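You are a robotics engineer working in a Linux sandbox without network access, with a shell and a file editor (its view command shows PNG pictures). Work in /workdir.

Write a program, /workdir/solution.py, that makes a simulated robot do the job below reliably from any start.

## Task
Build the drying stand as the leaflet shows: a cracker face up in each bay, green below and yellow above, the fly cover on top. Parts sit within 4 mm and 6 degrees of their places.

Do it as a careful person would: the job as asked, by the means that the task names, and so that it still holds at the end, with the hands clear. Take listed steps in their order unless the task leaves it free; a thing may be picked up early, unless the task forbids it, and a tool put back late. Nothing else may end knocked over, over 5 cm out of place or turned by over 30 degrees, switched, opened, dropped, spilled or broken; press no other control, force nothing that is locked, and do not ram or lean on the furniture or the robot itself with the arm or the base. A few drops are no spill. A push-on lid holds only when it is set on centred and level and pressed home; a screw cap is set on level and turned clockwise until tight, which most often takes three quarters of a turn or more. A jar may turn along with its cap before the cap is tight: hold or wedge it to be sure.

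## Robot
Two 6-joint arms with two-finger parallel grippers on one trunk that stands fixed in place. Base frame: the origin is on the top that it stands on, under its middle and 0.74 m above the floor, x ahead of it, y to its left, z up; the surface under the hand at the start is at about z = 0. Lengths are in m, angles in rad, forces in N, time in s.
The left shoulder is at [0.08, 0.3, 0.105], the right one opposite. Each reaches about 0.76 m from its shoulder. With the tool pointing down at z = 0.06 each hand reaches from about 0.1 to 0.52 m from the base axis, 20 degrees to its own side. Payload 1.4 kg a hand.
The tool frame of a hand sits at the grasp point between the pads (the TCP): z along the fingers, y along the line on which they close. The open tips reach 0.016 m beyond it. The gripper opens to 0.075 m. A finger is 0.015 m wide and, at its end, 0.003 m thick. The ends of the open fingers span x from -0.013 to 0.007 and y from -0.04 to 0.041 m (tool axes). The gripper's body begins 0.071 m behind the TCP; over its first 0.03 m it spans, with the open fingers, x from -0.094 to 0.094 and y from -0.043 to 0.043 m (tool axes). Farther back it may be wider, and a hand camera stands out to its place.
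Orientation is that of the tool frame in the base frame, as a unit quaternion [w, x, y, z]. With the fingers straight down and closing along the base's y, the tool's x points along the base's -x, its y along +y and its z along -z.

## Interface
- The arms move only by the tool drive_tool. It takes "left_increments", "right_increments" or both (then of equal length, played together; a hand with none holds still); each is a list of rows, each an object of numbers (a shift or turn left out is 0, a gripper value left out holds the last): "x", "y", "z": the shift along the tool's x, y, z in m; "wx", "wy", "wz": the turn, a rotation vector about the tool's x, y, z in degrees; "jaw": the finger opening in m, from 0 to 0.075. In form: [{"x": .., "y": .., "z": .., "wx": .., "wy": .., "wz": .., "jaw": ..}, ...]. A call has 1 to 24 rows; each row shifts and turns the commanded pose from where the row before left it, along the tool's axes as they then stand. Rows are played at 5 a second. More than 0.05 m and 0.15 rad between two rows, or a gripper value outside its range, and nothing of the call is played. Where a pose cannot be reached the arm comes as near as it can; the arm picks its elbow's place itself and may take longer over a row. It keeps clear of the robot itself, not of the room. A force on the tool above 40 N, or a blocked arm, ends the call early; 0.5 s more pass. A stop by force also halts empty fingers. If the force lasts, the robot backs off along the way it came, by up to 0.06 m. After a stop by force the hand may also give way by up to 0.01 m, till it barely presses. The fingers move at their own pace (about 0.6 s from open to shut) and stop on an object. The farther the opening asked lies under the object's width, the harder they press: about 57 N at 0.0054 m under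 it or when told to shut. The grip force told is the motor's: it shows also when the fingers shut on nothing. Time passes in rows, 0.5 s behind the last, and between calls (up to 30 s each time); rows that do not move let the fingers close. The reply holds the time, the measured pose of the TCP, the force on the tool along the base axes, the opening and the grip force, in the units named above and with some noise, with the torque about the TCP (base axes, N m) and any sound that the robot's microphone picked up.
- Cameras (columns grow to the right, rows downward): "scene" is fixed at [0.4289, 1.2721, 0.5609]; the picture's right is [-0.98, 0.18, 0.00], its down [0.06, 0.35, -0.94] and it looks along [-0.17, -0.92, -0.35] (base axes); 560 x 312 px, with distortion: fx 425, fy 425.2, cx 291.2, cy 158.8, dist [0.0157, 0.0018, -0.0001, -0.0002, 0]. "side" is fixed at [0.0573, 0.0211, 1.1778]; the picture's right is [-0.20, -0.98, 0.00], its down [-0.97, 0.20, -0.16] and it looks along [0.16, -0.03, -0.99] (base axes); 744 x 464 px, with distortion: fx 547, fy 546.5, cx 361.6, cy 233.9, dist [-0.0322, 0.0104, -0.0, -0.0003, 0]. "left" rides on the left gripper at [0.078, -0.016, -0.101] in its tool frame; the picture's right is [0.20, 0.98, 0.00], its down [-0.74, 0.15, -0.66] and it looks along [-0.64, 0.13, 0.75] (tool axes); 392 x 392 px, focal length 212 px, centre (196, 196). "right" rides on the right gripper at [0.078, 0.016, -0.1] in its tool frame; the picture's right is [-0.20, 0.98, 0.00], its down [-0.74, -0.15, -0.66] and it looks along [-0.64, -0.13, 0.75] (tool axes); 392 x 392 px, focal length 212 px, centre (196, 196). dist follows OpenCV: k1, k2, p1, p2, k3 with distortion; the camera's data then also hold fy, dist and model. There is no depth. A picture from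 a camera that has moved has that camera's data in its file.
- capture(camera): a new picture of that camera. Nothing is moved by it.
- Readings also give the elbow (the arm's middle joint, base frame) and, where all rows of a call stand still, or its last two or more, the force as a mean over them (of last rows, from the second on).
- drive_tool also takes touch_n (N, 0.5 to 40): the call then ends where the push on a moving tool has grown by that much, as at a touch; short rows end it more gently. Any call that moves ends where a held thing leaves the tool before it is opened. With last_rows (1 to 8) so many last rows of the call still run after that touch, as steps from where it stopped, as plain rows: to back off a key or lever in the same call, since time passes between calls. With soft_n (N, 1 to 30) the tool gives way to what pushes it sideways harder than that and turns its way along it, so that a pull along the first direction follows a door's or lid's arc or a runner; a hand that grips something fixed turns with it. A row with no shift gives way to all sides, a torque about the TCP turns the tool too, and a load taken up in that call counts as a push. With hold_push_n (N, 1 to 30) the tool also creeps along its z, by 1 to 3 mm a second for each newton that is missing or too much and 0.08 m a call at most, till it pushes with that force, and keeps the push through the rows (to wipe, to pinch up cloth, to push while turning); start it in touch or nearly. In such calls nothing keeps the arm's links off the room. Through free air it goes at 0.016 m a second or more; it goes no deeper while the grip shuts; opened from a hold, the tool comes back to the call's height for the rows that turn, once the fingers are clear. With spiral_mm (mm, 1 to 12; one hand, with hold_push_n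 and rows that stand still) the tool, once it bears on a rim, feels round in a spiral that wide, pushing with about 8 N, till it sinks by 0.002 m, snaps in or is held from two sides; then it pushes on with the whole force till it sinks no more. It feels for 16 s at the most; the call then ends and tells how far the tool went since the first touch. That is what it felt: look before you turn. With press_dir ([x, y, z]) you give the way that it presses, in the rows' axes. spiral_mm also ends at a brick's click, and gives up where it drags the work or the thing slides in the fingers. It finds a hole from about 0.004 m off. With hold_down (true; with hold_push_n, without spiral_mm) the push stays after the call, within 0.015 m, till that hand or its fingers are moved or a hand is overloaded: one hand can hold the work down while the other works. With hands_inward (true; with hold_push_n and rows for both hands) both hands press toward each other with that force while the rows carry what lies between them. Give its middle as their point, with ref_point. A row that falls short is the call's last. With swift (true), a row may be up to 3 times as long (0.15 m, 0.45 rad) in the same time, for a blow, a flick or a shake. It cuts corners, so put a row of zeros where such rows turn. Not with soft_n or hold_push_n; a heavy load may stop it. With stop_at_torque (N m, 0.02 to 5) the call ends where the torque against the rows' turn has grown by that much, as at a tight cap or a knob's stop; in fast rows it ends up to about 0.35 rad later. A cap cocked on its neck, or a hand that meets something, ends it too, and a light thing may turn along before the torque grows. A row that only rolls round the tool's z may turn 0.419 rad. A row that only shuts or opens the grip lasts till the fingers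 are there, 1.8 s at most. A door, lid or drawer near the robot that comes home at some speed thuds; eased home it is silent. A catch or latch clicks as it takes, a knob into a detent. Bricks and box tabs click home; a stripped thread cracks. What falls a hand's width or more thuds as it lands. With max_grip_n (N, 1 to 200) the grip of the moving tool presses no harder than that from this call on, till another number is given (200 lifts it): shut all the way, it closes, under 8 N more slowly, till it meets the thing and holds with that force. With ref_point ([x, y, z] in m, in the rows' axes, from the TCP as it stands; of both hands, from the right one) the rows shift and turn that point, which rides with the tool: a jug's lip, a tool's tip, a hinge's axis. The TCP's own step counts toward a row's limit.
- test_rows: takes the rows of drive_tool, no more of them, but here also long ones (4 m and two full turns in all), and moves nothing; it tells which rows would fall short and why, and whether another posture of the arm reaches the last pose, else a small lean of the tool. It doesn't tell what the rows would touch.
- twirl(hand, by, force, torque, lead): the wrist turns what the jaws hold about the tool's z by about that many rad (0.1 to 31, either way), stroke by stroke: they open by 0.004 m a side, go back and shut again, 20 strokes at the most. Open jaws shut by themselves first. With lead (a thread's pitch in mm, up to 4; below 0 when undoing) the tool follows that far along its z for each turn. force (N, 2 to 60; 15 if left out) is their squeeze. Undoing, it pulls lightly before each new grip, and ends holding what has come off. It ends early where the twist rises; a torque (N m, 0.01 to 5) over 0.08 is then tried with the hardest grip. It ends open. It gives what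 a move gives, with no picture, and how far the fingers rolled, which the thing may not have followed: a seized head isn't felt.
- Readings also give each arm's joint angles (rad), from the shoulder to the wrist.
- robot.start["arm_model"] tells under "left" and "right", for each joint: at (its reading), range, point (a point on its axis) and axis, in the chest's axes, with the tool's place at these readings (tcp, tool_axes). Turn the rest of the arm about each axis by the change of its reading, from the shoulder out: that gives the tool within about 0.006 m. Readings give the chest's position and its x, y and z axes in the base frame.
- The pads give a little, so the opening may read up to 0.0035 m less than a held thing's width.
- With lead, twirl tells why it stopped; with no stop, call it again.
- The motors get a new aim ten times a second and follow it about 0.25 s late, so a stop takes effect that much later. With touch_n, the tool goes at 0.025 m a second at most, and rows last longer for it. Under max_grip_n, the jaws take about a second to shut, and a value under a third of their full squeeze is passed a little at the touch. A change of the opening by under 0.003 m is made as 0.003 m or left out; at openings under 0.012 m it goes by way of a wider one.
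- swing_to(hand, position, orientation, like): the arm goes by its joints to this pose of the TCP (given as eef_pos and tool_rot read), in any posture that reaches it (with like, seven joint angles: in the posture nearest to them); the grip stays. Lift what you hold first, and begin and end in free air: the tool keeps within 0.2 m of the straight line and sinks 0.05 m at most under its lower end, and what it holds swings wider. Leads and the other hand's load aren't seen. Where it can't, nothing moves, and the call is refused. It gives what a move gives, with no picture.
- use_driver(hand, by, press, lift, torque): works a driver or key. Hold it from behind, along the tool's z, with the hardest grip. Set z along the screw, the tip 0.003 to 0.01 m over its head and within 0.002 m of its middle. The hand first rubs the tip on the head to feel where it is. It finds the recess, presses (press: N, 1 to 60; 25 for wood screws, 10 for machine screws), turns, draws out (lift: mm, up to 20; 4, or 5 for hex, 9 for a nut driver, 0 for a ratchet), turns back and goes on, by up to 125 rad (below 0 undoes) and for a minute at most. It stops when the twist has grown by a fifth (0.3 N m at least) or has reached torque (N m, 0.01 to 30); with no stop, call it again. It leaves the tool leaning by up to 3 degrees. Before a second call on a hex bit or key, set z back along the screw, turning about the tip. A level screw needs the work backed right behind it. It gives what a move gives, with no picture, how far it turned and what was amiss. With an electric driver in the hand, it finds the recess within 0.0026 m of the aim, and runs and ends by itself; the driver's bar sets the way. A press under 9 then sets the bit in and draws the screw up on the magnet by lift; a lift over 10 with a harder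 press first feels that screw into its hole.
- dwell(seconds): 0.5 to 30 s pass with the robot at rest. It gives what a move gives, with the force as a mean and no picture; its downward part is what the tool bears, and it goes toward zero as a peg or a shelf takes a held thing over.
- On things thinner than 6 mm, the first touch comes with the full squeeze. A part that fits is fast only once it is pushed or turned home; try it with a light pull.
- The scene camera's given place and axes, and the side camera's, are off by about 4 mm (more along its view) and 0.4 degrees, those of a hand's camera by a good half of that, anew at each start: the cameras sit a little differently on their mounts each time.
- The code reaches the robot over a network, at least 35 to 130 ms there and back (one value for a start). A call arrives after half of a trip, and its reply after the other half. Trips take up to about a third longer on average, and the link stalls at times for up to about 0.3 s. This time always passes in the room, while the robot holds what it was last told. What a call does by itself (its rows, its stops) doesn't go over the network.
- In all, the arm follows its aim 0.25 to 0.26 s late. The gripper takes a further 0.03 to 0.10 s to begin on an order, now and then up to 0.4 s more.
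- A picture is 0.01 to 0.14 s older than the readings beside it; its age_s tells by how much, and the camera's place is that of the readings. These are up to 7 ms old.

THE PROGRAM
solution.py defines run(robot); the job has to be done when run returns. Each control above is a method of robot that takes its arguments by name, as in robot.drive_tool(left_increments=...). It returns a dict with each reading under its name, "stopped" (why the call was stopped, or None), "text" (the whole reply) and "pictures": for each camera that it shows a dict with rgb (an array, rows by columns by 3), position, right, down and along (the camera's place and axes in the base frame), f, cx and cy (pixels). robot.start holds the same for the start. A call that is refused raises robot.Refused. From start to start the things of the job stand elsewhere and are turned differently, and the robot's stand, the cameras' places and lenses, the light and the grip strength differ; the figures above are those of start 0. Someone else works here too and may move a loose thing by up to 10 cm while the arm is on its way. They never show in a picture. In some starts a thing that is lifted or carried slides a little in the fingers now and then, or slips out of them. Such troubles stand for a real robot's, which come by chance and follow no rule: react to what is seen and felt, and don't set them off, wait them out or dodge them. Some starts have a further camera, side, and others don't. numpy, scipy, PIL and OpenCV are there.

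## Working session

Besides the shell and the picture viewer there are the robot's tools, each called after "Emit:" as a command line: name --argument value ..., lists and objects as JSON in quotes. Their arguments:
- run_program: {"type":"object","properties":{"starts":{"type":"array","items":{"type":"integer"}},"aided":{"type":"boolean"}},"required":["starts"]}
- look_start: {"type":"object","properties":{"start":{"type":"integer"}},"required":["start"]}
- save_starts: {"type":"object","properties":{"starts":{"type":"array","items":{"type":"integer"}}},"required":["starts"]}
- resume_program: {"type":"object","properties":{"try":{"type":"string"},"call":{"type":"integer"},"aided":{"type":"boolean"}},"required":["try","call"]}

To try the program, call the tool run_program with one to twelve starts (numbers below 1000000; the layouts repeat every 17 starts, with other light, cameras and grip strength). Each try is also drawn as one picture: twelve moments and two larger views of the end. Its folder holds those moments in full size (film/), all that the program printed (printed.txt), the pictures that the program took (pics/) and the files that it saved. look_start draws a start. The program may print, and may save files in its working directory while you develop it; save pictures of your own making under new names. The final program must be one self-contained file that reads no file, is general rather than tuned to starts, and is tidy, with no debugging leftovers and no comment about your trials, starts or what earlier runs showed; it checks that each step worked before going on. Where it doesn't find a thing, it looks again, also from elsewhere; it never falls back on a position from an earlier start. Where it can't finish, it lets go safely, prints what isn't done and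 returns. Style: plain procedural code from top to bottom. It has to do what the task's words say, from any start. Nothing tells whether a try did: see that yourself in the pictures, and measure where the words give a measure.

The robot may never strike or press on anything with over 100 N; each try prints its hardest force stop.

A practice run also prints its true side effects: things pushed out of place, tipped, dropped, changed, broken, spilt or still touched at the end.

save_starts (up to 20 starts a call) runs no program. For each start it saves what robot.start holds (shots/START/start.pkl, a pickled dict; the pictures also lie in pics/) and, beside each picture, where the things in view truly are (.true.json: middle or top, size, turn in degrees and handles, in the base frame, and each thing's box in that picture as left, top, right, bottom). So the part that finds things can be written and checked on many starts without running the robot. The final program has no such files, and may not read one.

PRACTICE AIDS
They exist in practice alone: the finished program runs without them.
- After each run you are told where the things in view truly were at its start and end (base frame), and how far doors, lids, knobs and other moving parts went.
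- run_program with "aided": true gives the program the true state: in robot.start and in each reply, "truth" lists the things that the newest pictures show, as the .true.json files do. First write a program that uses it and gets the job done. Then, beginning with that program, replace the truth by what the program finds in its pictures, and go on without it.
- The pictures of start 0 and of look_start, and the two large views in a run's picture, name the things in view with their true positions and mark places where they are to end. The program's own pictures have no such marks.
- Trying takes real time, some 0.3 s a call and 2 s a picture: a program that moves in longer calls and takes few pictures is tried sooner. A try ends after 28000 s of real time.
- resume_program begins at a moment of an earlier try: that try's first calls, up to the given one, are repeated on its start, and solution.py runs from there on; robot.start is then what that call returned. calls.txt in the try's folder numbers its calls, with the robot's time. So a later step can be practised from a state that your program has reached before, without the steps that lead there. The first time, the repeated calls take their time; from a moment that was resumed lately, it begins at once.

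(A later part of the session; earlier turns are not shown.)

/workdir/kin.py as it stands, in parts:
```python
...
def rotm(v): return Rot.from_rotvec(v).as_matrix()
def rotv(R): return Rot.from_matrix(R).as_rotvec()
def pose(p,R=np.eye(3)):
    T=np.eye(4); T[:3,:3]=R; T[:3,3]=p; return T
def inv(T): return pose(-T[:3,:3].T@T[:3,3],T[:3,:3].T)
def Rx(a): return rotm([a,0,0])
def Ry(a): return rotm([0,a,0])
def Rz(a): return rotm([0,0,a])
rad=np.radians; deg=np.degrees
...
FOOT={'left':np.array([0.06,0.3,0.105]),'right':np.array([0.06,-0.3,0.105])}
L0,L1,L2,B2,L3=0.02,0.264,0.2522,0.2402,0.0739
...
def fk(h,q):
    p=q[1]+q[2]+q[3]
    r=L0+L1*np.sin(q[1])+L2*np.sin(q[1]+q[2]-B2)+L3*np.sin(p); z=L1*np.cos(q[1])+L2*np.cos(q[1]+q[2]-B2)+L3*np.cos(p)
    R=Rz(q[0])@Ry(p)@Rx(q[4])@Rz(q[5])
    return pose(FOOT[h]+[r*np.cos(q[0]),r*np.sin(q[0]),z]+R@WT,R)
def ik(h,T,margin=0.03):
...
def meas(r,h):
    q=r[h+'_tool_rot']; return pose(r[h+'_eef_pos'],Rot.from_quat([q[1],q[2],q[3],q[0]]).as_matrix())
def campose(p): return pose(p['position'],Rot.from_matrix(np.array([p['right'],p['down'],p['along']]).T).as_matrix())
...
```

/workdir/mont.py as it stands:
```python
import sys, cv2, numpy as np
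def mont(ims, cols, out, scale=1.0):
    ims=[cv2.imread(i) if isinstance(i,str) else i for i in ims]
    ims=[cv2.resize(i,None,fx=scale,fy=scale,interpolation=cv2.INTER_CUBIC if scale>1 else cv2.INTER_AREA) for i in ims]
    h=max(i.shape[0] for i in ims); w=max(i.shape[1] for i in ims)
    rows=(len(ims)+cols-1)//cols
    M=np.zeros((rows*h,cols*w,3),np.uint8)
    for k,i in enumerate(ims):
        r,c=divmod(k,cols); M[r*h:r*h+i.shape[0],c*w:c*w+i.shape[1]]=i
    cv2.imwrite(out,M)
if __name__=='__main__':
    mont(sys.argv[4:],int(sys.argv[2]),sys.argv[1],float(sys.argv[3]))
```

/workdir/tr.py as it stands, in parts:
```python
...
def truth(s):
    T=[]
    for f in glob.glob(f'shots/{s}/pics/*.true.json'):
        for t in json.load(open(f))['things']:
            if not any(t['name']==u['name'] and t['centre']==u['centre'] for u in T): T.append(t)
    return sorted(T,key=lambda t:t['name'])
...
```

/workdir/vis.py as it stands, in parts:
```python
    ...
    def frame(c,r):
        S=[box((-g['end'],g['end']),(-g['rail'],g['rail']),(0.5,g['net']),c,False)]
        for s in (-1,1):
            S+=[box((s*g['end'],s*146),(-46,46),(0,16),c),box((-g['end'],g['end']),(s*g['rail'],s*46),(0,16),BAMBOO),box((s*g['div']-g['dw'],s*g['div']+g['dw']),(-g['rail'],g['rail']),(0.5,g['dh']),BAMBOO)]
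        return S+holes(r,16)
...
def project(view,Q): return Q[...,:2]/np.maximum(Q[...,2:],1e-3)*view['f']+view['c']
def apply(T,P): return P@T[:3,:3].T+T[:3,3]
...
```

View /workdir/v/a.png

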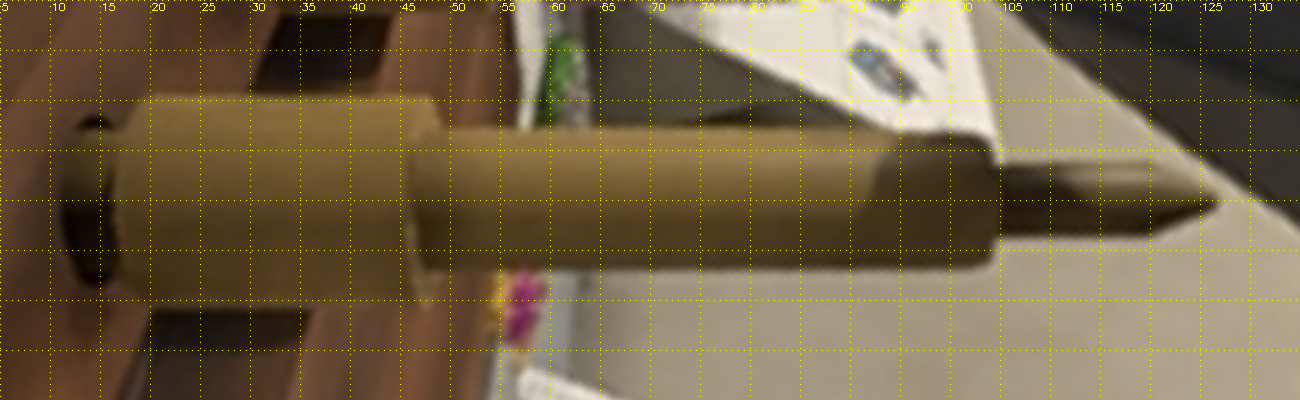

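```bash
cd /workdir; cat > ke.py <<'E'
from kin import *
from scipy.optimize import least_squares
np.set_printoptions(suppress=True,linewidth=200,precision=2)
g,SS=pickle.load(open('ba.pkl','rb'))
data={}
for S in SS[:4]:
    L=pickle.load(open(f'runs/004_start{S["s"]}/log.pkl','rb'))['log'][:48]
    for h in FOOT:
        data[S['s'],h]=[(ik(h,meas(l['r'],h),-0.1),inv(meas(l['r'],h))@campose(l['pic']),C,ik(h,l['cmd'][h],-0.1),campose(l['pic'])) for l,C in zip(L,S['C']) if l['cam']==h]
pickle.dump(data,open('kd.pkl','wb'))
if __name__=='__main__':
  for (s,h),D in data.items():
    E=[]
    for q,X,C,qc,C0 in D:
        T=C@inv(X); T0=C0@inv(X); qt=ik(h,T,-0.5)
        E.append(np.r_[1000*(T[:3,3]-T0[:3,3]),deg(rotv(T0[:3,:3].T@T[:3,:3])),deg(qt-q) if qt is not None else np.full(6,np.nan)])
    E=np.array(E); print(s,h,'mean',np.nanmean(E,0),'\n      std',np.nanstd(E,0))
    X=D[0][1]
    def res(p):
        out=[]
        for q,X,C,qc,C0 in D:
            M=inv(fk(h,q+p[:6])@X@pose(p[6:9],rotm(p[9:12])))@C; out+=list(1000*M[:3,3])+list(deg(rotv(M[:3,:3]))*5)
        return np.r_[out,p[6:9]/0.003,p[9:12]/0.005]
    r=least_squares(res,np.zeros(12)); print('   off',deg(r.x[:6]),1000*r.x[6:9],deg(r.x[9:]),'rms',r.fun[:-6].reshape(-1,6).std(0)/[1,1,1,5,5,5])
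E
python3 ke.py
```

```text
1 left mean [-3.38 -2.16 -3.07  0.18 -0.57 -1.1  -1.54 -1.5   2.56 -2.45 -2.3  -2.81] 
      std [2.32 1.73 2.25 1.45 1.59 0.44 0.62 0.66 0.87 0.67 0.33 0.46]
   off [-1.44 -1.35  2.41 -2.5  -2.12 -2.53] [0.5  2.84 1.2 ] [-0.09 -0.27 -0.28] rms [1.36 1.7  1.46 0.25 0.25 0.21]
1 right mean [-1.21  0.1  -0.95 -0.27 -0.41  1.49  0.45 -1.    1.01 -0.81  0.83  2.19] 
      std [1.05 1.37 1.1  0.72 0.54 0.17 0.46 0.28 0.25 0.31 0.46 0.44]
   off [ 0.57 -1.    1.46 -1.33  1.03  2.28] [ 0.46  1.41 -2.28] [ 0.28 -0.02 -0.02] rms [0.91 1.99 1.36 0.31 0.2  0.12]
4 left mean [ 0.94  1.57 -3.58 -0.16 -0.31  4.32 -0.11  1.23 -1.28  1.68 -1.02  4.32] 
      std [1.27 1.26 1.32 1.5  1.13 0.59 0.33 1.   1.72 0.85 0.28 0.33]
   off [-0.09  1.09 -1.14  1.74 -0.93  4.24] [-3.24 -2.39  0.03] [-0.22  0.01  0.1 ] rms [0.9  0.82 1.19 0.09 0.08 0.13]
4 right mean [ 0.71 -2.93 -5.91  1.46 -1.47  0.02  0.7   0.68 -0.26  0.92  2.67  0.34] 
      std [2.79 2.93 2.77 1.28 1.67 0.43 0.6  0.44 0.56 0.35 0.31 0.65]
   off [ 0.31  1.06 -1.23  1.66  2.49 -0.13] [-2.31 -2.4   2.53] [-0.12 -0.06  0.  ] rms [1.07 1.12 0.9  0.34 0.17 0.14]
7 left mean [-0.9   2.55 -0.63 -0.78 -0.91 -1.51 -0.12  0.19 -0.7   1.46 -1.2  -1.19] 
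      std [1.09 2.05 1.27 0.53 0.74 0.18 0.44 0.3  0.52 0.19 0.25 0.44]
   off [ 0.34  0.48 -0.36  1.   -1.06 -0.67] [ 2.01 -1.85 -3.28] [-0.07  0.07  0.01] rms [0.85 0.59 0.83 0.16 0.07 0.13]
7 right mean [ 1.27 -1.54 -5.28  1.7  -0.25 -3.07 -0.25  1.83 -1.32  1.53 -0.01 -4.03] 
      std [1.98 4.05 2.39 0.42 0.66 0.49 0.82 0.44 1.1  1.07 0.21 0.95]
   off [-1.15  1.17 -1.31  2.45 -0.53 -4.89] [ 1.92 -5.22  3.31] [-0.35 -0.04 -0.09] rms [1.75 2.46 1.92 0.25 0.18 0.13]
12 left mean [-4.31 -1.36  3.08  0.07 -0.22  0.01 -0.86 -1.11  0.72 -0.62 -0.61 -0.97] 
      std [1.56 1.32 1.3  0.95 0.38 0.39 0.41 0.51 0.44 0.36 0.37 0.32]
   off [-0.76 -1.    2.05 -2.11 -0.43 -0.72] [ 0.57  2.36 -5.59] [-0.17 -0.21 -0.21] rms [1.31 1.72 1.78 0.23 0.24 0.25]
12 right mean [-4.69  2.81  1.07 -0.42 -0.42  1.56  1.29 -1.91  1.76 -1.75  0.4   2.99] 
      std [2.83 2.94 1.87 1.74 1.01 0.88 0.97 0.58 0.66 1.04 0.46 1.01]
   off [ 0.93 -1.82  3.39 -3.74  0.26  2.34] [ 1.13  4.08 -6.68] [-0.08  0.43  0.34] rms [1.85 2.67 2.05 0.31 0.31 0.24]
```

```bash
cd /workdir; cat > ke2.py <<'E'
from kin import *
from scipy.optimize import least_squares
np.set_printoptions(suppress=True,linewidth=220,precision=2)
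data=pickle.load(open('kd.pkl','rb'))
def chain(h,q):
    R=Rz(q[0]); P=[FOOT[h]*[1,1,0.6],FOOT[h]+R@[L0,0,0]]; y=R[:,1]
    P.append(P[1]+R@Ry(q[1])@[0,0,L1]); P.append(P[2]+R@Ry(q[1]+q[2]-B2)@[0,0,L2]); R4=R@Ry(q[1]+q[2]+q[3]); P.append(P[3]+R4@[0,0,L3]); P.append(P[4])
    R5=R4@Rx(q[4]); return np.array(P),np.array([[0,0,1],y,y,y,R4[:,0],R5[:,2]]),R4,R5@Rz(q[5])
def grav(h,q):
    P,A,R4,R6=chain(h,q)
    ms=[(1,1.47,(P[1]+P[2])/2),(2,0.98,(P[2]+P[3])/2),(3,0.47,P[4]+R4@[-0.05,0,0]),(4,0.4,P[4]+R6@[0,0,0.0]),(5,0.7,P[4]+R6@[0.005,0,0.08])]
    return np.array([sum(m*np.cross(c-P[j],[0,0,-9.81])@A[j] for k,m,c in ms if k>=j) for j in range(6)])
if __name__=='__main__':
 for name in ('base','grav','base+grav','base+grav+sign','base+grav+lin','base+grav+lag'):
  print('==',name)
  for (s,h),D in data.items():
    X=D[0][1]; tau=[grav(h,d[0]) for d in D]; prev=[D[0][0]]+[d[0] for d in D]
    def res(p):
        out=[]
        for (q,X,C,qc,C0),t,pq in zip(D,tau,prev):
            dq=p[:6].copy(); B=np.eye(4)
            if 'base' in name: B=pose(FOOT[h])@pose(p[12:15],rotm([p[15],p[16],0]))@pose(-FOOT[h])
            if 'grav' in name: dq+=p[18:24]*t
            if 'sign' in name: dq+=p[24:30]*np.tanh(t/0.1)
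            if 'lin' in name: dq+=p[24:30]*(q-D[0][0])
            if 'lag' in name: dq+=p[24:30]*np.tanh((q-pq)/0.02)
            M=inv(B@fk(h,q+dq)@X@pose(p[6:9],rotm(p[9:12])))@C; out+=list(1000*(M@[0,-0.07,0.28,1]-[0,-0.07,0.28,1])[:3])+list(deg(rotv(M[:3,:3]))*5)
        return np.r_[out,p[:6]/0.05,p[6:9]/0.003,p[9:12]/0.004,p[12:15]/0.01,p[15:18]/0.03,p[18:]/0.03]
    r=least_squares(res,np.zeros(30)); x=r.x
    print(s,h[0],'rms',r.fun[:-30].reshape(-1,6).std(0)/[1,1,1,5,5,5],'off',deg(x[:6]),'X',1000*x[6:9],*(('B',1000*x[12:15],deg(x[15:17])) if name in('base','base+grav') else ()),*(('g',deg(x[19:23])) if 'grav' in name else ()),deg(x[24:]) if name.count('+')==2 else '')
E
python3 ke2.py
```

```text
== base
1 l rms [0.52 0.66 0.37 0.05 0.08 0.09] off [-0.28  0.27 -0.33 -0.84 -1.29 -1.74] X [0.11 0.62 2.71] B [-6.38  0.11 -4.68] [ 0.08 -0.8 ] 
1 r rms [0.56 0.49 0.64 0.13 0.14 0.12] off [ 0.26  0.29 -0.19 -0.26  0.62  2.08] X [ 0.17  0.33 -1.29] B [-2.03 -0.59 -4.16] [-0.2  -0.76] 
4 l rms [0.42 0.67 0.32 0.05 0.08 0.1 ] off [-0.28 -0.01 -0.06  1.77 -0.41  3.87] X [-2.88 -0.03 -1.98] B [ 6.83 -2.05 -3.77] [ 0.45 -0.53] 
4 r rms [0.29 0.41 0.36 0.07 0.07 0.1 ] off [ 0.45  0.58 -0.13  1.91  1.98  0.15] X [-1.9   1.   -0.16] B [ 7.46  2.06 -4.7 ] [-0.11 -1.04] 
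7 l rms [0.45 0.47 0.38 0.06 0.06 0.12] off [ 0.02  0.36 -0.17  1.62 -0.75 -1.11] X [ 1.95  0.33 -4.51] B [ 5.49 -0.35 -4.98] [ 0.13 -0.94] 
7 r rms [0.52 0.54 0.46 0.1  0.06 0.11] off [-0.4  -0.03  0.66  2.18 -0.54 -4.09] X [ 0.3   1.76 -2.55] B [12.24  4.25 -5.07] [-0.14 -0.75] 
12 l rms [0.57 0.8  0.33 0.06 0.06 0.11] off [ 0.22  0.34 -0.   -1.09  0.56 -0.19] X [ 0.28  0.37 -4.79] B [-5.18  1.5  -2.32] [ 0.42 -0.86] 
12 r rms [0.49 0.57 0.46 0.11 0.12 0.14] off [-0.01  0.16  0.22 -2.13 -0.5   1.7 ] X [ 0.72  0.07 -2.06] B [-7.88 -1.95 -3.18] [-0.27 -0.71] 
== grav
1 l rms [0.75 0.91 1.12 0.26 0.25 0.2 ] off [-1.29 -1.85  5.   -2.56 -1.98 -2.39] X [0.43 1.99 2.54] g [ 0.06 -0.51  0.66  0.12] 
1 r rms [0.48 0.65 0.89 0.27 0.2  0.13] off [ 0.33 -1.56  0.59 -1.03  0.83  2.02] X [ 0.17 -0.07 -0.65] g [0.14 0.06 0.49 0.57] 
4 l rms [0.69 0.88 0.85 0.1  0.1  0.15] off [-0.02  1.53 -0.87  1.64 -0.91  4.3 ] X [-3.22 -2.38  0.21] g [-0.06 -0.05  0.13 -0.34] 
4 r rms [1.28 2.19 0.65 0.36 0.17 0.15] off [-0.06  1.09 -3.91  2.09  2.2  -0.45] X [-2.06 -3.77  3.66] g [-0.02  0.46 -0.28 -0.35] 
7 l rms [0.62 0.66 0.45 0.11 0.13 0.12] off [ 0.35  0.61 -1.22  1.05 -1.3  -0.69] X [ 1.77 -2.12 -2.43] g [-0.03  0.13  0.19 -1.13] 
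7 r rms [1.46 2.81 1.33 0.3  0.28 0.14] off [-1.55  0.95 -5.02  2.64 -0.68 -5.15] X [ 2.09 -7.24  3.92] g [-0.01  0.67 -0.24 -0.07] 
12 l rms [0.85 1.1  1.48 0.26 0.23 0.23] off [-0.61 -1.41  4.94 -2.24 -0.28 -0.58] X [ 0.61  1.82 -4.65] g [ 0.05 -0.55  0.63  0.34] 
12 r rms [0.97 1.45 1.41 0.31 0.33 0.23] off [ 0.73 -2.3   5.85 -3.9   0.1   2.13] X [ 1.15  3.81 -6.46] g [ 0.12 -0.47  0.55 -0.04] 
== base+grav
1 l rms [0.5  0.62 0.33 0.05 0.09 0.09] off [-0.3  -0.07  0.97 -1.31 -1.28 -1.74] X [0.13 0.46 3.01] B [-5.43 -0.79 -3.3 ] [-0.17 -1.01] g [ 0.04 -0.11  0.27  0.56] 
1 r rms [0.43 0.43 0.31 0.08 0.12 0.13] off [ 0.11 -0.12 -0.21 -0.24  0.52  1.88] X [ 0.2  -0.49 -0.51] B [-1.58  0.12 -2.68] [-0.06 -0.83] g [0.07 0.05 0.03 1.06] 
4 l rms [0.38 0.64 0.32 0.05 0.08 0.1 ] off [-0.29 -0.    0.64  1.29 -0.4   3.86] X [-2.87 -0.93 -0.71] B [ 7.15 -2.25 -1.52] [ 0.09 -0.84] g [ 0.03 -0.04  0.37  0.77] 
4 r rms [0.3  0.38 0.29 0.05 0.06 0.1 ] off [ 0.4   0.43 -0.33  1.67  2.01  0.07] X [-1.79  0.04  0.94] B [ 7.25  2.47 -2.66] [ 0.1  -1.15] g [0.04 0.08 0.22 0.82] 
7 l rms [0.43 0.46 0.36 0.05 0.06 0.11] off [-0.05  0.23  1.16  0.96 -0.74 -1.18] X [ 1.9  -0.05 -4.02] B [ 6.03 -0.16 -2.53] [ 0.01 -1.12] g [ 0.03 -0.13  0.39  0.34] 
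7 r rms [0.49 0.48 0.38 0.06 0.06 0.11] off [-0.46 -0.27  0.78  1.77 -0.47 -4.24] X [ 0.24  0.18 -1.08] B [12.03  4.53 -2.14] [ 0.17 -0.79] g [0.05 0.04 0.39 0.94] 
12 l rms [0.52 0.79 0.32 0.06 0.06 0.11] off [ 0.2   0.33  0.88 -1.55  0.57 -0.19] X [ 0.3  -0.55 -3.47] B [-4.55  1.04 -0.13] [-0.03 -1.26] g [ 0.03 -0.06  0.35  1.  ] 
12 r rms [0.5  0.52 0.37 0.06 0.12 0.14] off [-0.02  0.08 -0.32 -2.   -0.46  1.66] X [ 0.68 -0.5  -1.13] B [-7.76 -1.56 -2.41] [-0.12 -0.87] g [ 0.03  0.1  -0.01  0.76] 
== base+grav+sign
1 l rms [0.39 0.54 0.34 0.04 0.07 0.1 ] off [-0.34 -0.2   0.54 -1.08 -1.31 -1.77] X [0.13 0.65 2.73] g [ 0.04 -0.04  0.21 -0.64] [ 0.   -0.07  0.19 -0.39  0.29 -0.3 ]
1 r rms [0.34 0.37 0.26 0.05 0.1  0.11] off [ 0.13 -0.55  0.71 -0.8   0.5   1.9 ] X [ 0.21 -0.6  -0.48] g [ 0.07 -0.04  0.44  0.6 ] [-0.    0.31  0.26 -0.25  0.19 -0.15]
4 l rms [0.35 0.63 0.3  0.06 0.07 0.1 ] off [-0.3  -0.07  0.38  0.93 -0.4   3.85] X [-2.87 -0.83 -0.85] g [ 0.03 -0.02  0.35  0.21] [-0.   -0.03  0.14  0.33  0.14 -0.12]
4 r rms [0.26 0.37 0.28 0.04 0.06 0.1 ] off [ 0.41  0.4  -0.27  1.13  2.04  0.08] X [-1.81  0.04  0.78] g [0.05 0.1  0.24 0.37] [ 0.    0.03 -0.1   0.47  0.18  0.28]
7 l rms [0.42 0.46 0.36 0.05 0.05 0.11] off [-0.06  0.11  0.91  0.76 -0.48 -1.18] X [ 1.9   0.12 -4.25] g [ 0.03 -0.14  0.36  0.06] [ 0.    0.04  0.33  0.19  0.33 -0.37]
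7 r rms [0.48 0.46 0.31 0.05 0.06 0.11] off [-0.42 -0.2   0.61  1.34 -0.57 -4.19] X [ 0.3   0.34 -1.07] g [0.05 0.02 0.4  0.35] [ 0.   -0.07  0.22  0.48  0.25  0.09]
12 l rms [0.44 0.74 0.29 0.05 0.05 0.12] off [ 0.17  0.11  0.59 -1.26  0.55 -0.21] X [ 0.3  -0.4  -3.72] g [ 0.04 -0.02  0.33 -0.11] [-0.    0.04  0.21 -0.46  0.3  -0.14]
12 r rms [0.5  0.47 0.32 0.06 0.13 0.13] off [-0.05  0.02 -0.13 -1.48 -0.46  1.63] X [ 0.69 -0.46 -1.28] g [0.03 0.09 0.   0.23] [ 0.    0.01 -0.05 -0.63  0.17 -0.1 ]
== base+grav+lin
1 l rms [0.48 0.6  0.32 0.05 0.08 0.09] off [-0.34  0.21  0.99 -1.09 -1.25 -1.74] X [0.14 0.57 2.8 ] g [ 0.04 -0.14  0.18  1.02] [-0.18 -0.03 -0.01 -0.22  0.01  0.  ]
1 r rms [0.35 0.39 0.24 0.08 0.1  0.08] off [ 0.15 -0.48 -1.21 -0.69  0.5   1.86] X [ 0.18 -0.75 -0.38] g [-0.21  0.26  0.16  0.97] [-0.2   2.07 -0.12  0.04 -0.12 -0.03]
4 l rms [0.36 0.63 0.32 0.05 0.07 0.1 ] off [-0.31  0.23  0.73  1.36 -0.43  3.86] X [-2.82 -1.14 -0.43] g [ 0.04 -0.11  0.4   0.69] [-0.11  0.04  0.35  0.31 -0.09  0.  ]
4 r rms [0.3  0.38 0.28 0.04 0.06 0.08] off [ 0.39  0.55 -0.37  1.53  2.02  0.12] X [-1.84  0.12  0.78] g [0.03 0.1  0.25 1.21] [-0.07  0.09  0.02  0.1   0.2  -0.03]
7 l rms [0.36 0.44 0.37 0.05 0.05 0.1 ] off [ 0.06  0.48  0.55  1.07 -0.53 -1.09] X [ 2.07 -0.29 -3.87] g [ 0.03 -0.09  0.33  0.49] [-0.34  0.03  0.39  0.52  0.02  0.01]
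7 r rms [0.49 0.47 0.38 0.06 0.06 0.11] off [-0.45  0.3   0.28  1.61 -0.56 -4.23] X [ 0.26  0.12 -1.05] g [-0.02  0.15  0.45  1.28] [-0.08  0.57  0.    0.19  0.14 -0.11]
12 l rms [0.51 0.79 0.33 0.07 0.06 0.11] off [ 0.18  0.78  0.79 -1.48  0.46 -0.16] X [ 0.31 -0.79 -3.2 ] g [ 0.02 -0.05  0.37  1.02] [-0.09  0.2   0.02 -0.04 -0.25 -0.01]
12 r rms [0.45 0.52 0.31 0.06 0.11 0.13] off [-0.09  0.76 -1.22 -1.82 -0.46  1.65] X [ 0.77 -0.47 -1.03] g [-0.05  0.21 -0.08  0.4 ] [-0.21  0.38 -0.31 -0.23 -0.25  0.02]
== base+grav+lag
1 l rms [0.2  0.23 0.21 0.05 0.04 0.04] off [-0.27  0.2   0.42 -1.34 -1.3  -1.7 ] X [0.13 0.52 2.52] g [ 0.04 -0.02  0.2   0.88] [-0.11 -0.   -0.   -0.01  0.01 -0.03]
1 r rms [0.36 0.36 0.27 0.08 0.1  0.07] off [ 0.15  0.04 -0.11 -0.28  0.49  1.94] X [ 0.17 -0.9   0.01] g [0.07 0.02 0.01 1.01] [-0.08 -0.    0.02 -0.04 -0.02 -0.08]
4 l rms [0.16 0.3  0.24 0.05 0.04 0.04] off [-0.25  0.24  0.14  1.37 -0.44  3.9 ] X [-2.86 -0.93 -0.99] g [0.03 0.01 0.35 0.98] [-0.12 -0.01  0.01  0.01 -0.02 -0.04]
4 r rms [0.21 0.23 0.21 0.04 0.05 0.05] off [ 0.45  0.54 -0.26  1.69  2.01  0.12] X [-1.83  0.09  1.01] g [0.04 0.05 0.22 0.82] [-0.09 -0.01  0.01 -0.01  0.   -0.02]
7 l rms [0.15 0.23 0.3  0.05 0.04 0.04] off [ 0.05  0.52  0.46  0.98 -0.67 -1.05] X [ 1.97 -0.23 -4.31] g [ 0.03 -0.02  0.29  0.77] [-0.12  0.    0.01 -0.01 -0.   -0.02]
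7 r rms [0.3  0.23 0.3  0.06 0.05 0.05] off [-0.46 -0.12  0.62  1.89 -0.58 -4.21] X [ 0.41  0.3  -1.33] g [0.04 0.05 0.28 1.14] [-0.12 -0.03 -0.01 -0.01 -0.01 -0.03]
12 l rms [0.23 0.31 0.18 0.06 0.04 0.04] off [ 0.23  0.55  0.46 -1.47  0.53 -0.14] X [ 0.28 -0.44 -3.87] g [ 0.03 -0.01  0.32  1.27] [-0.13 -0.02 -0.02 -0.01  0.   -0.03]
12 r rms [0.41 0.23 0.23 0.06 0.11 0.06] off [-0.02  0.25 -0.73 -1.99 -0.44  1.67] X [ 0.7  -0.78 -0.8 ] g [0.03 0.13 0.01 0.68] [-0.12 -0.02 -0.    0.   -0.01 -0.03]
```

```bash
cd /workdir; export OMP_NUM_THREADS=1 OPENBLAS_NUM_THREADS=1; cat > ke3.py <<'E'
from ke2 import *
keys=list(data)
pre={}
for k in keys:
    D=data[k]; h=k[1]; rows=[]; lash=0; pq=D[0][0]
    for q,X,C,qc,C0 in D:
        P,A,R4,R6=chain(h,q); c=P[4]+R6@[0,0,0.04]; lever=np.array([np.cross(c-P[j],[0,0,-1])@A[j] for j in range(6)])
        lash=np.clip(lash-(q[0]-pq[0]),-0.002,0.002); pq=q; rows.append((q,C,lever,lash))
    pre[k]=rows
def res(p):
    out=[]; g=p[:8]
    for i,k in enumerate(keys):
        x=p[8+17*i:25+17*i]; h=k[1]; X=data[k][0][1]
        B=pose(FOOT[h])@pose(x[12:15],rotm([x[15],x[16],0]))@pose(-FOOT[h])
        for q,C,lever,lash in pre[k]:
            dq=x[:6]+np.r_[lash*g[4],g[:4]*lever[1:5],0]+np.r_[0,0,0,g[5]*np.tanh(lever[3]/0.005),g[6]*np.tanh(lever[4]/0.005),0]
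            M=inv(B@fk(h,q+dq)@X@pose(x[6:9],rotm(x[9:12])))@C; out+=list(1000*(M@[0,-0.07,0.28,1]-[0,-0.07,0.28,1])[:3]/0.3)+list(deg(rotv(M[:3,:3]))/0.06)
        out+=list(np.r_[x[:6]/0.03,x[6:9]/0.003,x[9:12]/0.004,x[12:15]/0.01,x[15:17]/0.02])
    return np.r_[out,g[5:]/0.003]
from scipy.sparse import lil_matrix
n=24*6+17; Sp=lil_matrix((8*n+3,8+17*8)); Sp[:,:8]=1
for i in range(8): Sp[i*n:(i+1)*n,8+17*i:25+17*i]=1
from scipy.optimize._numdiff import approx_derivative
p=np.zeros(8+17*8)
for it in range(4):
    J=approx_derivative(res,p,method='2-point',abs_step=1e-6,sparsity=Sp).toarray(); p-=np.linalg.lstsq(J,res(p),rcond=None)[0]
print(np.round(p[:8],4).tolist()); r=res(p)[:-3].reshape(8,n)[:,:144].reshape(8,24,6); print(r.std(1)*[.3,.3,.3,.06,.06,.06])
x=p[8:].reshape(8,17)*np.r_[[57.3]*6,[1000]*3,[57.3]*3,[1000]*3,[57.3]*2]; print(x,'\n',x.mean(0),'\n',x.std(0))
E
python3 ke3.py
cat > m2.py <<'E'
from cal import *
g,SS=pickle.load(open('ba.pkl','rb'))
S=SS[3]; L=pickle.load(open('runs/004_start12/log.pkl','rb'))['log'][:48]
def rect(i,P):
    px=project(dict(f=211.9,c=np.array([195.5,195.5])),apply(inv(S['C'][i]),P)).astype('f'); return cv2.remap(L[i]['pic']['rgb'][:,:,::-1].copy(),px[...,0],px[...,1],cv2.INTER_CUBIC),(px.min(-1)>0)&(px.max(-1)<391)&((px[...,1]<160)|((np.abs(px[...,0]-196)>140)))
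def fuse(P):
    A=[rect(i,P) for i in range(48)]; I=np.array([a for a,m in A]).astype(float); M=np.array([m for a,m in A]); I[~M]=np.nan
    return np.nan_to_num(np.nanmedian(I,0)).astype(np.uint8),np.nanmean(np.nanstd(np.gradient(I.mean(3),axis=1),0))
ims=[]
U,V=np.meshgrid(np.arange(-.125,.125,.0006),np.arange(-.06,.06,.0006))
for z in (0.024,0.028,0.032,0.036,0.052):
    im,sd=fuse(np.stack([0.478+V,-0.04+U,z+0*U],-1)); print(z,sd); cv2.rectangle(im,(22,23),(395,177),(0,0,255),1); cv2.circle(im,(208,100),17,(0,0,255),1); ims.append(im)
mont(ims,3,'v/a.png',1.3)
U,V=np.meshgrid(np.arange(-.25,.25,.001),np.arange(0.0,.2,.001)); best=[]
for x0 in (0.535,0.54,0.545):
  for t in (45,50,54,58,62):
    im,sd=fuse(np.stack([x0+V*np.cos(rad(t)),-0.048-U,V*np.sin(rad(t))],-1)[10:120,60:440]); best.append((sd,x0,t))
print(sorted(best)[:4]); _,x0,t=min(best)
im,sd=fuse(np.stack([x0+V*np.cos(rad(t)),-0.048-U,V*np.sin(rad(t))],-1)); im[::20,::4]=(255,0,0); im[::4,10::20]=(255,0,0)
cv2.imwrite('v/b.png',cv2.resize(im[::-1],None,fx=2.5,fy=2.5))
E
python3 m2.py 2>/dev/null; python3 -c "
import cv2
from mont import mont
mont(['v/a.png','v/b.png'],1,'v/a.png')"
```

```text
[0.0204, -0.0118, 0.0506, 0.127, 0.9814, 0.001, 0.0015, 0.0]
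[[0.22 0.3  0.22 0.06 0.07 0.05]
 [0.47 0.3  0.43 0.09 0.11 0.09]
 [0.29 0.32 0.23 0.06 0.07 0.08]
 [0.27 0.26 0.24 0.05 0.07 0.07]
 [0.23 0.33 0.29 0.06 0.06 0.06]
 [0.29 0.26 0.28 0.06 0.07 0.08]
 [0.2  0.29 0.21 0.06 0.07 0.07]
 [0.4  0.19 0.22 0.07 0.12 0.08]]
[[-0.35  0.12  0.31 -1.23 -1.33 -1.73  0.6   0.31  2.79 -0.19 -0.06 -0.11 -5.42 -0.47 -3.41 -0.31 -1.03]
 [ 0.27  0.05  0.31 -0.66  0.53  1.99 -0.06 -0.16  0.68  0.29 -0.03  0.02 -2.48 -0.91 -0.58 -0.14 -0.82]
 [-0.15 -0.16  0.09  1.88 -0.47  3.95 -2.86 -0.53 -1.73 -0.12  0.05  0.18  6.87 -3.21 -4.65  0.02 -0.74]
 [ 0.53  0.47  0.12  1.76  2.01  0.24 -2.13  0.14  1.22 -0.27  0.01  0.05  7.16  2.27 -2.59  0.07 -1.18]
 [ 0.06  0.2   0.83  0.91 -0.57 -1.01  1.4   0.62 -4.63 -0.07 -0.   -0.05  5.34 -1.   -2.38 -0.03 -1.16]
 [-0.31 -0.35  1.3   1.82 -0.61 -4.07  0.72  0.89 -1.89 -0.2   0.24  0.1  12.42  3.95 -2.54  0.03 -0.81]
 [ 0.19  0.17  0.82 -1.54  0.52 -0.15  0.54  0.63 -4.71 -0.24 -0.   -0.01 -4.57  0.25 -1.07 -0.02 -1.19]
 [-0.05  0.09  0.48 -2.34 -0.44  1.64  0.89 -1.73 -0.12 -0.1   0.24  0.23 -8.61 -2.09 -0.5  -0.06 -0.9 ]] 
 [ 0.02  0.08  0.53  0.07 -0.04  0.11 -0.11  0.02 -1.05 -0.11  0.06  0.05  1.34 -0.15 -2.21 -0.05 -0.98] 
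 [0.28 0.23 0.39 1.6  0.97 2.31 1.44 0.79 2.53 0.17 0.11 0.11 7.05 2.16 1.35 0.12 0.17]
0.024 3.7167613583017536
0.028 4.102683879855974
0.032 4.548405021853128
0.036 4.960392189457816
0.052 5.62048167336019
[(np.float64(4.089625949739358), 0.54, 62), (np.float64(4.210560951734712), 0.535, 58), (np.float64(4.882267028175885), 0.545, 62), (np.float64(5.168139193799431), 0.54, 58)]
```

View /workdir/v/a.png

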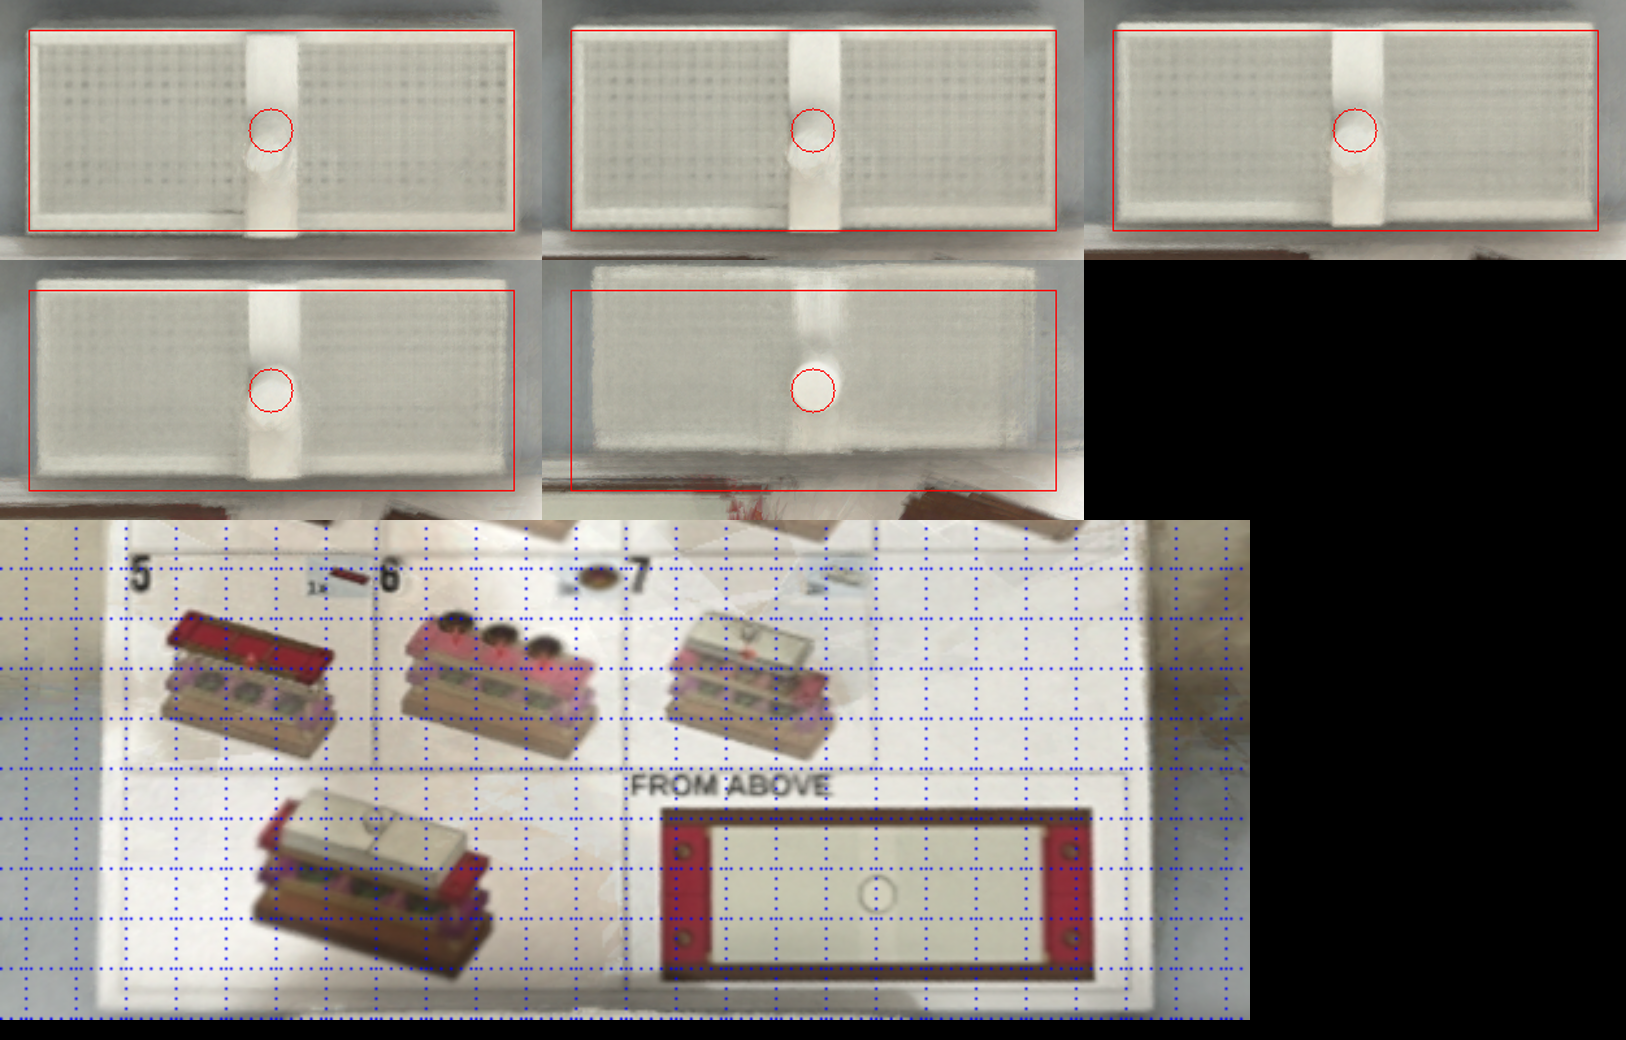

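```bash
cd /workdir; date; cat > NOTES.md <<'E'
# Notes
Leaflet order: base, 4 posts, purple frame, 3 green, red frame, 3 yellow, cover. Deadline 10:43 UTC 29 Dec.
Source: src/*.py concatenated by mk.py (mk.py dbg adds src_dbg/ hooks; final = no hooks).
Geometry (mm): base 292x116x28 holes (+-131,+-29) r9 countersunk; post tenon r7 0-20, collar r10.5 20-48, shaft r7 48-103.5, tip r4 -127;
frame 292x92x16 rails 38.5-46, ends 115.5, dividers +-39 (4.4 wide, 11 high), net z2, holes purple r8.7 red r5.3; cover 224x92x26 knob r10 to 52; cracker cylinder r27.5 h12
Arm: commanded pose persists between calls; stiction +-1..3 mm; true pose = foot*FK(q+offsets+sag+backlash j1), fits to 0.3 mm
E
mkdir -p src; cat > src/a_model.py <<'E'
"""Builds the drying stand: four posts, two net frames with their crackers, and the fly cover.

The hand cameras do all the looking. Outlines of the parts are fitted to each picture, and one
Kalman filter holds both the parts' poses and the arms' errors. Each part is found, picked up,
lowered into its place in small checked steps, and measured there before the next one is begun.
"""

import cv2
import numpy as np
from scipy.spatial import ConvexHull, cKDTree
from scipy.spatial.distance import cdist

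MM = 0.001
DEG = np.pi / 180
X, Y, Z = range(3)
HANDS = ("left", "right")
OTHER = {"left": "right", "right": "left"}


# ---------------------------------------------------------------------------------- poses

def shift(x=0.0, y=0.0, z=0.0):
    T = np.eye(4)
    T[:3, 3] = x, y, z
    return T


def turn(axis, angle):
    i, j = (axis + 1) % 3, (axis + 2) % 3
    T = np.eye(4)
    T[i, i] = T[j, j] = np.cos(angle)
    T[j, i] = np.sin(angle)
    T[i, j] = -T[j, i]
    return T


def inverse(T):
    back = np.eye(4)
    back[:3, :3] = T[:3, :3].T
    back[:3, 3] = -T[:3, 3] @ T[:3, :3]
    return back


def twist(v):
    """The pose with shift v[:3] and rotation vector v[3:]."""
    T = shift(*v[:3])
    T[:3, :3] = cv2.Rodrigues(np.array(v[3:], float))[0]
    return T


def untwist(T):
    return np.concatenate([T[:3, 3], cv2.Rodrigues(T[:3, :3].copy())[0].ravel()])


def adjoint(T):
    """Turns a small motion in the axes of T into one in base axes."""
    x, y, z = T[:3, 3]
    A = np.zeros((6, 6))
    A[:3, :3] = A[3:, 3:] = T[:3, :3]
    A[:3, 3:] = np.array([[0, -z, y], [z, 0, -x], [-y, x, 0]]) @ T[:3, :3]
    return A


def moved(T, points):
    return points @ T[:3, :3].T + T[:3, 3]


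def ramp(value, zero, one):
    return np.clip((value - zero) / (one - zero), 0, 1)


def norm(v):
    return np.linalg.norm(v, axis=-1)


# ---------------------------------------------------------------------------------- the arms

FOOT = {"left": shift(0.06, 0.3, 0.105), "right": shift(0.06, -0.3, 0.105)}
SHOULDER, UPPER_ARM, FOREARM, CRANK, WRIST = 0.02, 0.264, 0.2522, 0.2402, 0.0739
LINKS = [shift(), shift(SHOULDER), shift(z=UPPER_ARM), shift(-0.06, 0, 0.245), shift(z=WRIST), shift()]
AXES = [Z, Y, Y, Y, X, Z]
TCP = shift(0.044, 0, 0.1663)
LOWEST = np.array([-2.4, -1.3, 0.42, -1.536, -1.536, -2.059])
HIGHEST = np.array([2.4, 2.059, 2.95, 1.536, 1.536, 2.059])
BACKLASH = 0.002
RESTING = np.array([0.0, -0.6, 1.5, 1.2, 0.0, 0.0])
DOWN = turn(Y, np.pi)


def link_frames(foot, q):
    """The frames of the six joints and of the tool."""
    frames = []
    for link, axis, angle in zip(LINKS, AXES, q):
        foot = foot @ link @ turn(axis, angle)
        frames.append(foot)
    return frames + [foot @ TCP]


def joint_angles(foot, tool):
    """The joint angles that give this tool pose, whatever their range; None if it is too far."""
    wrist = inverse(foot) @ tool @ inverse(TCP)
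    heading = np.arctan2(wrist[1, 3], wrist[0, 3])
    M = turn(Z, -heading) @ wrist
    pitch = np.arctan2(M[0, 2], M[2, 2]) % (2 * np.pi)
    out, up = M[0, 3] - SHOULDER - WRIST * np.sin(pitch), M[2, 3] - WRIST * np.cos(pitch)
    cosine = (out ** 2 + up ** 2 - UPPER_ARM ** 2 - FOREARM ** 2) / (2 * UPPER_ARM * FOREARM)
    if abs(cosine) >= 1:
        return None
    bend = np.arccos(cosine)
    shoulder = np.arctan2(out, up) - np.arctan2(FOREARM * np.sin(bend), UPPER_ARM + FOREARM * cosine)
    return np.array([heading, shoulder, bend + CRANK, pitch - shoulder - bend - CRANK,
                     np.arcsin(np.clip(-M[1, 2], -1, 1)), np.arctan2(M[1, 0], M[1, 1])])


def sag(q):
    """How far each joint gives under the weight of the hand, unseen by its motor."""
    pitch = q[1] + q[2] + q[3]
    roll_lever = 0.04 * np.sin(q[4]) * np.cos(pitch)
    wrist_lever = (WRIST + 0.04 * np.cos(q[4])) * np.sin(pitch)
    elbow_lever = wrist_lever + FOREARM * np.sin(q[1] + q[2] - CRANK)
    shoulder_lever = elbow_lever + UPPER_ARM * np.sin(q[1])
    return np.array([0, 0.0204 * shoulder_lever, -0.0118 * elbow_lever,
                     0.0506 * wrist_lever + 0.001 * np.tanh(wrist_lever / 0.005),
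                     0.127 * roll_lever + 0.0015 * np.tanh(roll_lever / 0.005), 0])


def arm_balls():
    """Balls (x, y, z, radius in mm) that cover each link of an arm, in that link's frame."""
    upper_arm = [(0, 0, z, 42) for z in (40, 90, 140, 190, 240)]
    forearm = [(-15, 0, 0, 55)] + [(-60, 0, z, 38) for z in (30, 75, 120, 165, 205, 245)]
    wrist = [(0, 0, 25, 35), (-40, 0, 74, 36), (-65, 0, 74, 36)]
    motor = [(0, 0, z, 33) for z in (-10, 20, 50)]
    return {1: upper_arm, 2: forearm, 3: wrist, 5: motor}


def finger_balls():
    """Balls that cover the finger on the +y side when it is shut, in the tool frame (mm)."""
    balls = []
    for z in (14.5, 10, 4, -3, -11, -20, -31, -45, -62):
        radius = np.interp(-z, (-16, 17, 49), (3, 7.5, 26)) / 2
        back = np.interp(-z, (-16, 35, 58), (-6, -50, -95))
        count = int((7 - back) / max(5.5, 1.4 * radius)) + 1
        balls += [(x, radius, z, radius) for x in np.linspace(7 - radius, back + radius, count)]
    return balls


def palm_balls(side):
    """Balls that cover the gripper's body and its camera, in the tool frame (mm)."""
    body = [(x, y, -82, 20) for x in (-78, -55, -32, -9) for y in (-36, -12, 12, 36)]
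    stalk = [(x, side * (x + 20) / 6, -112 + x / 12, 9) for x in (-10, 5, 20, 35, 50)]
    return body + stalk + [(80, side * 16 + y, -104, 17) for y in (-8, 8)]


ARM_BALLS = {link: np.array(balls) * MM for link, balls in arm_balls().items()}
FINGER_BALLS = np.array(finger_balls()) * MM
PALM_BALLS = {"left": np.array(palm_balls(-1)) * MM, "right": np.array(palm_balls(1)) * MM}
LONG_LINKS = len(ARM_BALLS[1]) + len(ARM_BALLS[2]) - 2
ALL_LINKS = sum(map(len, ARM_BALLS.values()))


# ---------------------------------------------------------------------------------- the parts

PLAIN, WOOD, BAMBOO, YELLOW, GREEN, PURPLE, RED, BLUE, WHITE, PALE, HOLE = range(11)

# Range of hue (degrees) and of saturation in the plane of log(red / green) and log(blue / green).
HUES = {WOOD: (-58, -22, 0.22, 1.2), BAMBOO: (-84, -58, 0.3, 1.05), YELLOW: (-95, -70, 0.85, 9),
        GREEN: (-150, -97, 0.35, 9), PURPLE: (24, 60, 0.35, 9), RED: (-8, 24, 0.55, 9),
        BLUE: (115, 175, 0.45, 9)}


def solid(corners, colour, rounded):
    """A convex piece with the given corners (mm). Pieces that are PLAIN have no outline to match."""
    corners = np.array(corners, float) * MM
    hull = ConvexHull(corners)
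    faces, edges = hull.equations, []
    for i in range(0 if colour == PLAIN else len(faces)):
        for k, j in enumerate(hull.neighbors[i]):
            if j > i and faces[i, :3] @ faces[j, :3] < 0.9999:
                a, b = corners[np.delete(hull.simplices[i], k)]
                count = max(1, round(norm(b - a) / (3 * MM)))
                edges += [np.concatenate([a + (s + 0.5) / count * (b - a), (b - a) / count, faces[i], faces[j]])
                          for s in range(count)]
    half = np.ptp(corners, axis=0) / 2
    return dict(colour=colour, faces=np.unique(faces.round(6), axis=0), edges=np.reshape(edges, (-1, 14)),
                middle=corners.min(0) + half, half=half, rounding=half[X] if rounded else 0.0)


def box(xs, ys, zs, colour=PLAIN):
    return solid([(x, y, z) for x in xs for y in ys for z in zs], colour, False)


def lathe(profile, colour=PLAIN, x=0, y=0):
    """A round piece about an upright axis, from pairs of height and radius."""
    angles = np.arange(20) * np.pi / 10
    return solid([(x + 1.006 * r * np.cos(a), y + 1.006 * r * np.sin(a), z) for z, r in profile for a in angles],
                 colour, True)


HOLES = [(x, y) for x in (-131, 131) for y in (-29, 29)]
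BAYS = (-78, 0, 78)
RAIL = 42.25 * MM
BASE_TOP, POST_FOOT, POST_LENGTH, NET, FRAME_TOP = 28 * MM, 8 * MM, 127 * MM, 2 * MM, 16 * MM
LEDGE = {"purple": 56 * MM, "red": 111 * MM}


def bores(radius, z):
    return [lathe([(z - 0.1, radius), (z + 0.05, radius)], HOLE, x, y) for x, y in HOLES]


def net_frame(colour, bore):
    pieces = [box((-115.5, 115.5), (-38.5, 38.5), (0.5, 2), colour)]
    for s in (-1, 1):
        pieces += [box((s * 115.5, s * 146), (-46, 46), (0, 16), colour),
                   box((-115.5, 115.5), (s * 38.5, s * 46), (0, 16), BAMBOO),
                   box((s * 36.8, s * 41.2), (-38.5, 38.5), (0.5, 10.8), BAMBOO)]
    return pieces + bores(bore, 16)


def cracker(colour):
    return [lathe([(2, 24), (5, 27), (8, 26), (10, 20)], colour), lathe([(10, 11.5), (12.5, 10)], PURPLE)]


SHAPES = {
    "base": [box((-146, 146), (-58, 58), (0, 28), WOOD)] + bores(9.2, 28),
    "holder": [box((-110, 110), (-18, 18), (0, 20), WOOD)],
    "post": [lathe([(0, 6), (1.5, 7), (20, 7)], BAMBOO), lathe([(20, 10.5), (48, 10.5)], BAMBOO),
             lathe([(48, 7.1), (101.5, 7.1), (103.5, 5.5)], BAMBOO), lathe([(103, 4), (119, 4), (127, 0.8)], BAMBOO)],
    "purple": net_frame(PURPLE, 8.9),
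    "red": net_frame(RED, 5.5),
    "green": cracker(GREEN),
    "yellow": cracker(YELLOW),
    "cover": [box((-112, 112), (-46, 46), (25.7, 26), WHITE), box((-111.9, 111.9), (-45.9, 45.9), (0, 25.7), PALE),
              lathe([(26, 10), (52, 10)])],
    "leaflet": [box((0, 305), (-215, 215), (-15, 0))],
    "table": [box((-500, 1500), (-1500, 1500), (-100, 0))],
    "wall": [box((0, 500), (-1500, 1500), (0, 1500))],
    "trunk": [lathe([(0, 52), (85, 52)], x=-10), lathe([(0, 35), (900, 35)], x=-20)]
    + [box((20, 100), (y - 102, y + 102), (0, 12)) for y in (-300, 300)]
    + [lathe([(0, 42), (70, 42)], x=60, y=y) for y in (-300, 300)],
    "unexplored": [box((100, 800), (-1000, 1000), (0, 135))],
    "camera": [],
}


# ---------------------------------------------------------------------------------- what is known

# belief: the filter's state and covariance, with six numbers for each slot. parts: each thing's kind, what it is
# on or held by, and its rough pose there. arms: the latest readings. session: the robot and other odds and ends.
belief, slots, parts, arms, session = {}, {}, {}, {}, {}


def spread(across, up, tilt, spin):
    """Standard deviations of a pose, from mm and degrees."""
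    return np.array([across * MM, across * MM, up * MM, tilt * DEG, tilt * DEG, spin * DEG])


def believe(slot, sigma, mean=0.0):
    """Starts a slot of the filter afresh."""
    if slot not in slots:
        slots[slot] = slice(len(belief["x"]), len(belief["x"]) + 6)
        belief.update(x=np.pad(belief["x"], (0, 6)), P=np.pad(belief["P"], (0, 6)))
    at = slots[slot]
    belief["x"][at] = mean
    belief["P"][at] = belief["P"][:, at] = 0
    belief["P"][at, at] = np.diag(np.square(sigma))


def loosen(slot, sigma):
    belief["P"][slots[slot], slots[slot]] += np.diag(np.square(sigma))


def estimate(slot):
    return belief["x"][slots[slot]]


def true_foot(hand):
    return FOOT[hand] @ twist(estimate(hand + " foot"))


def true_frames(hand, q):
    """The true link frames of an arm whose motors read q."""
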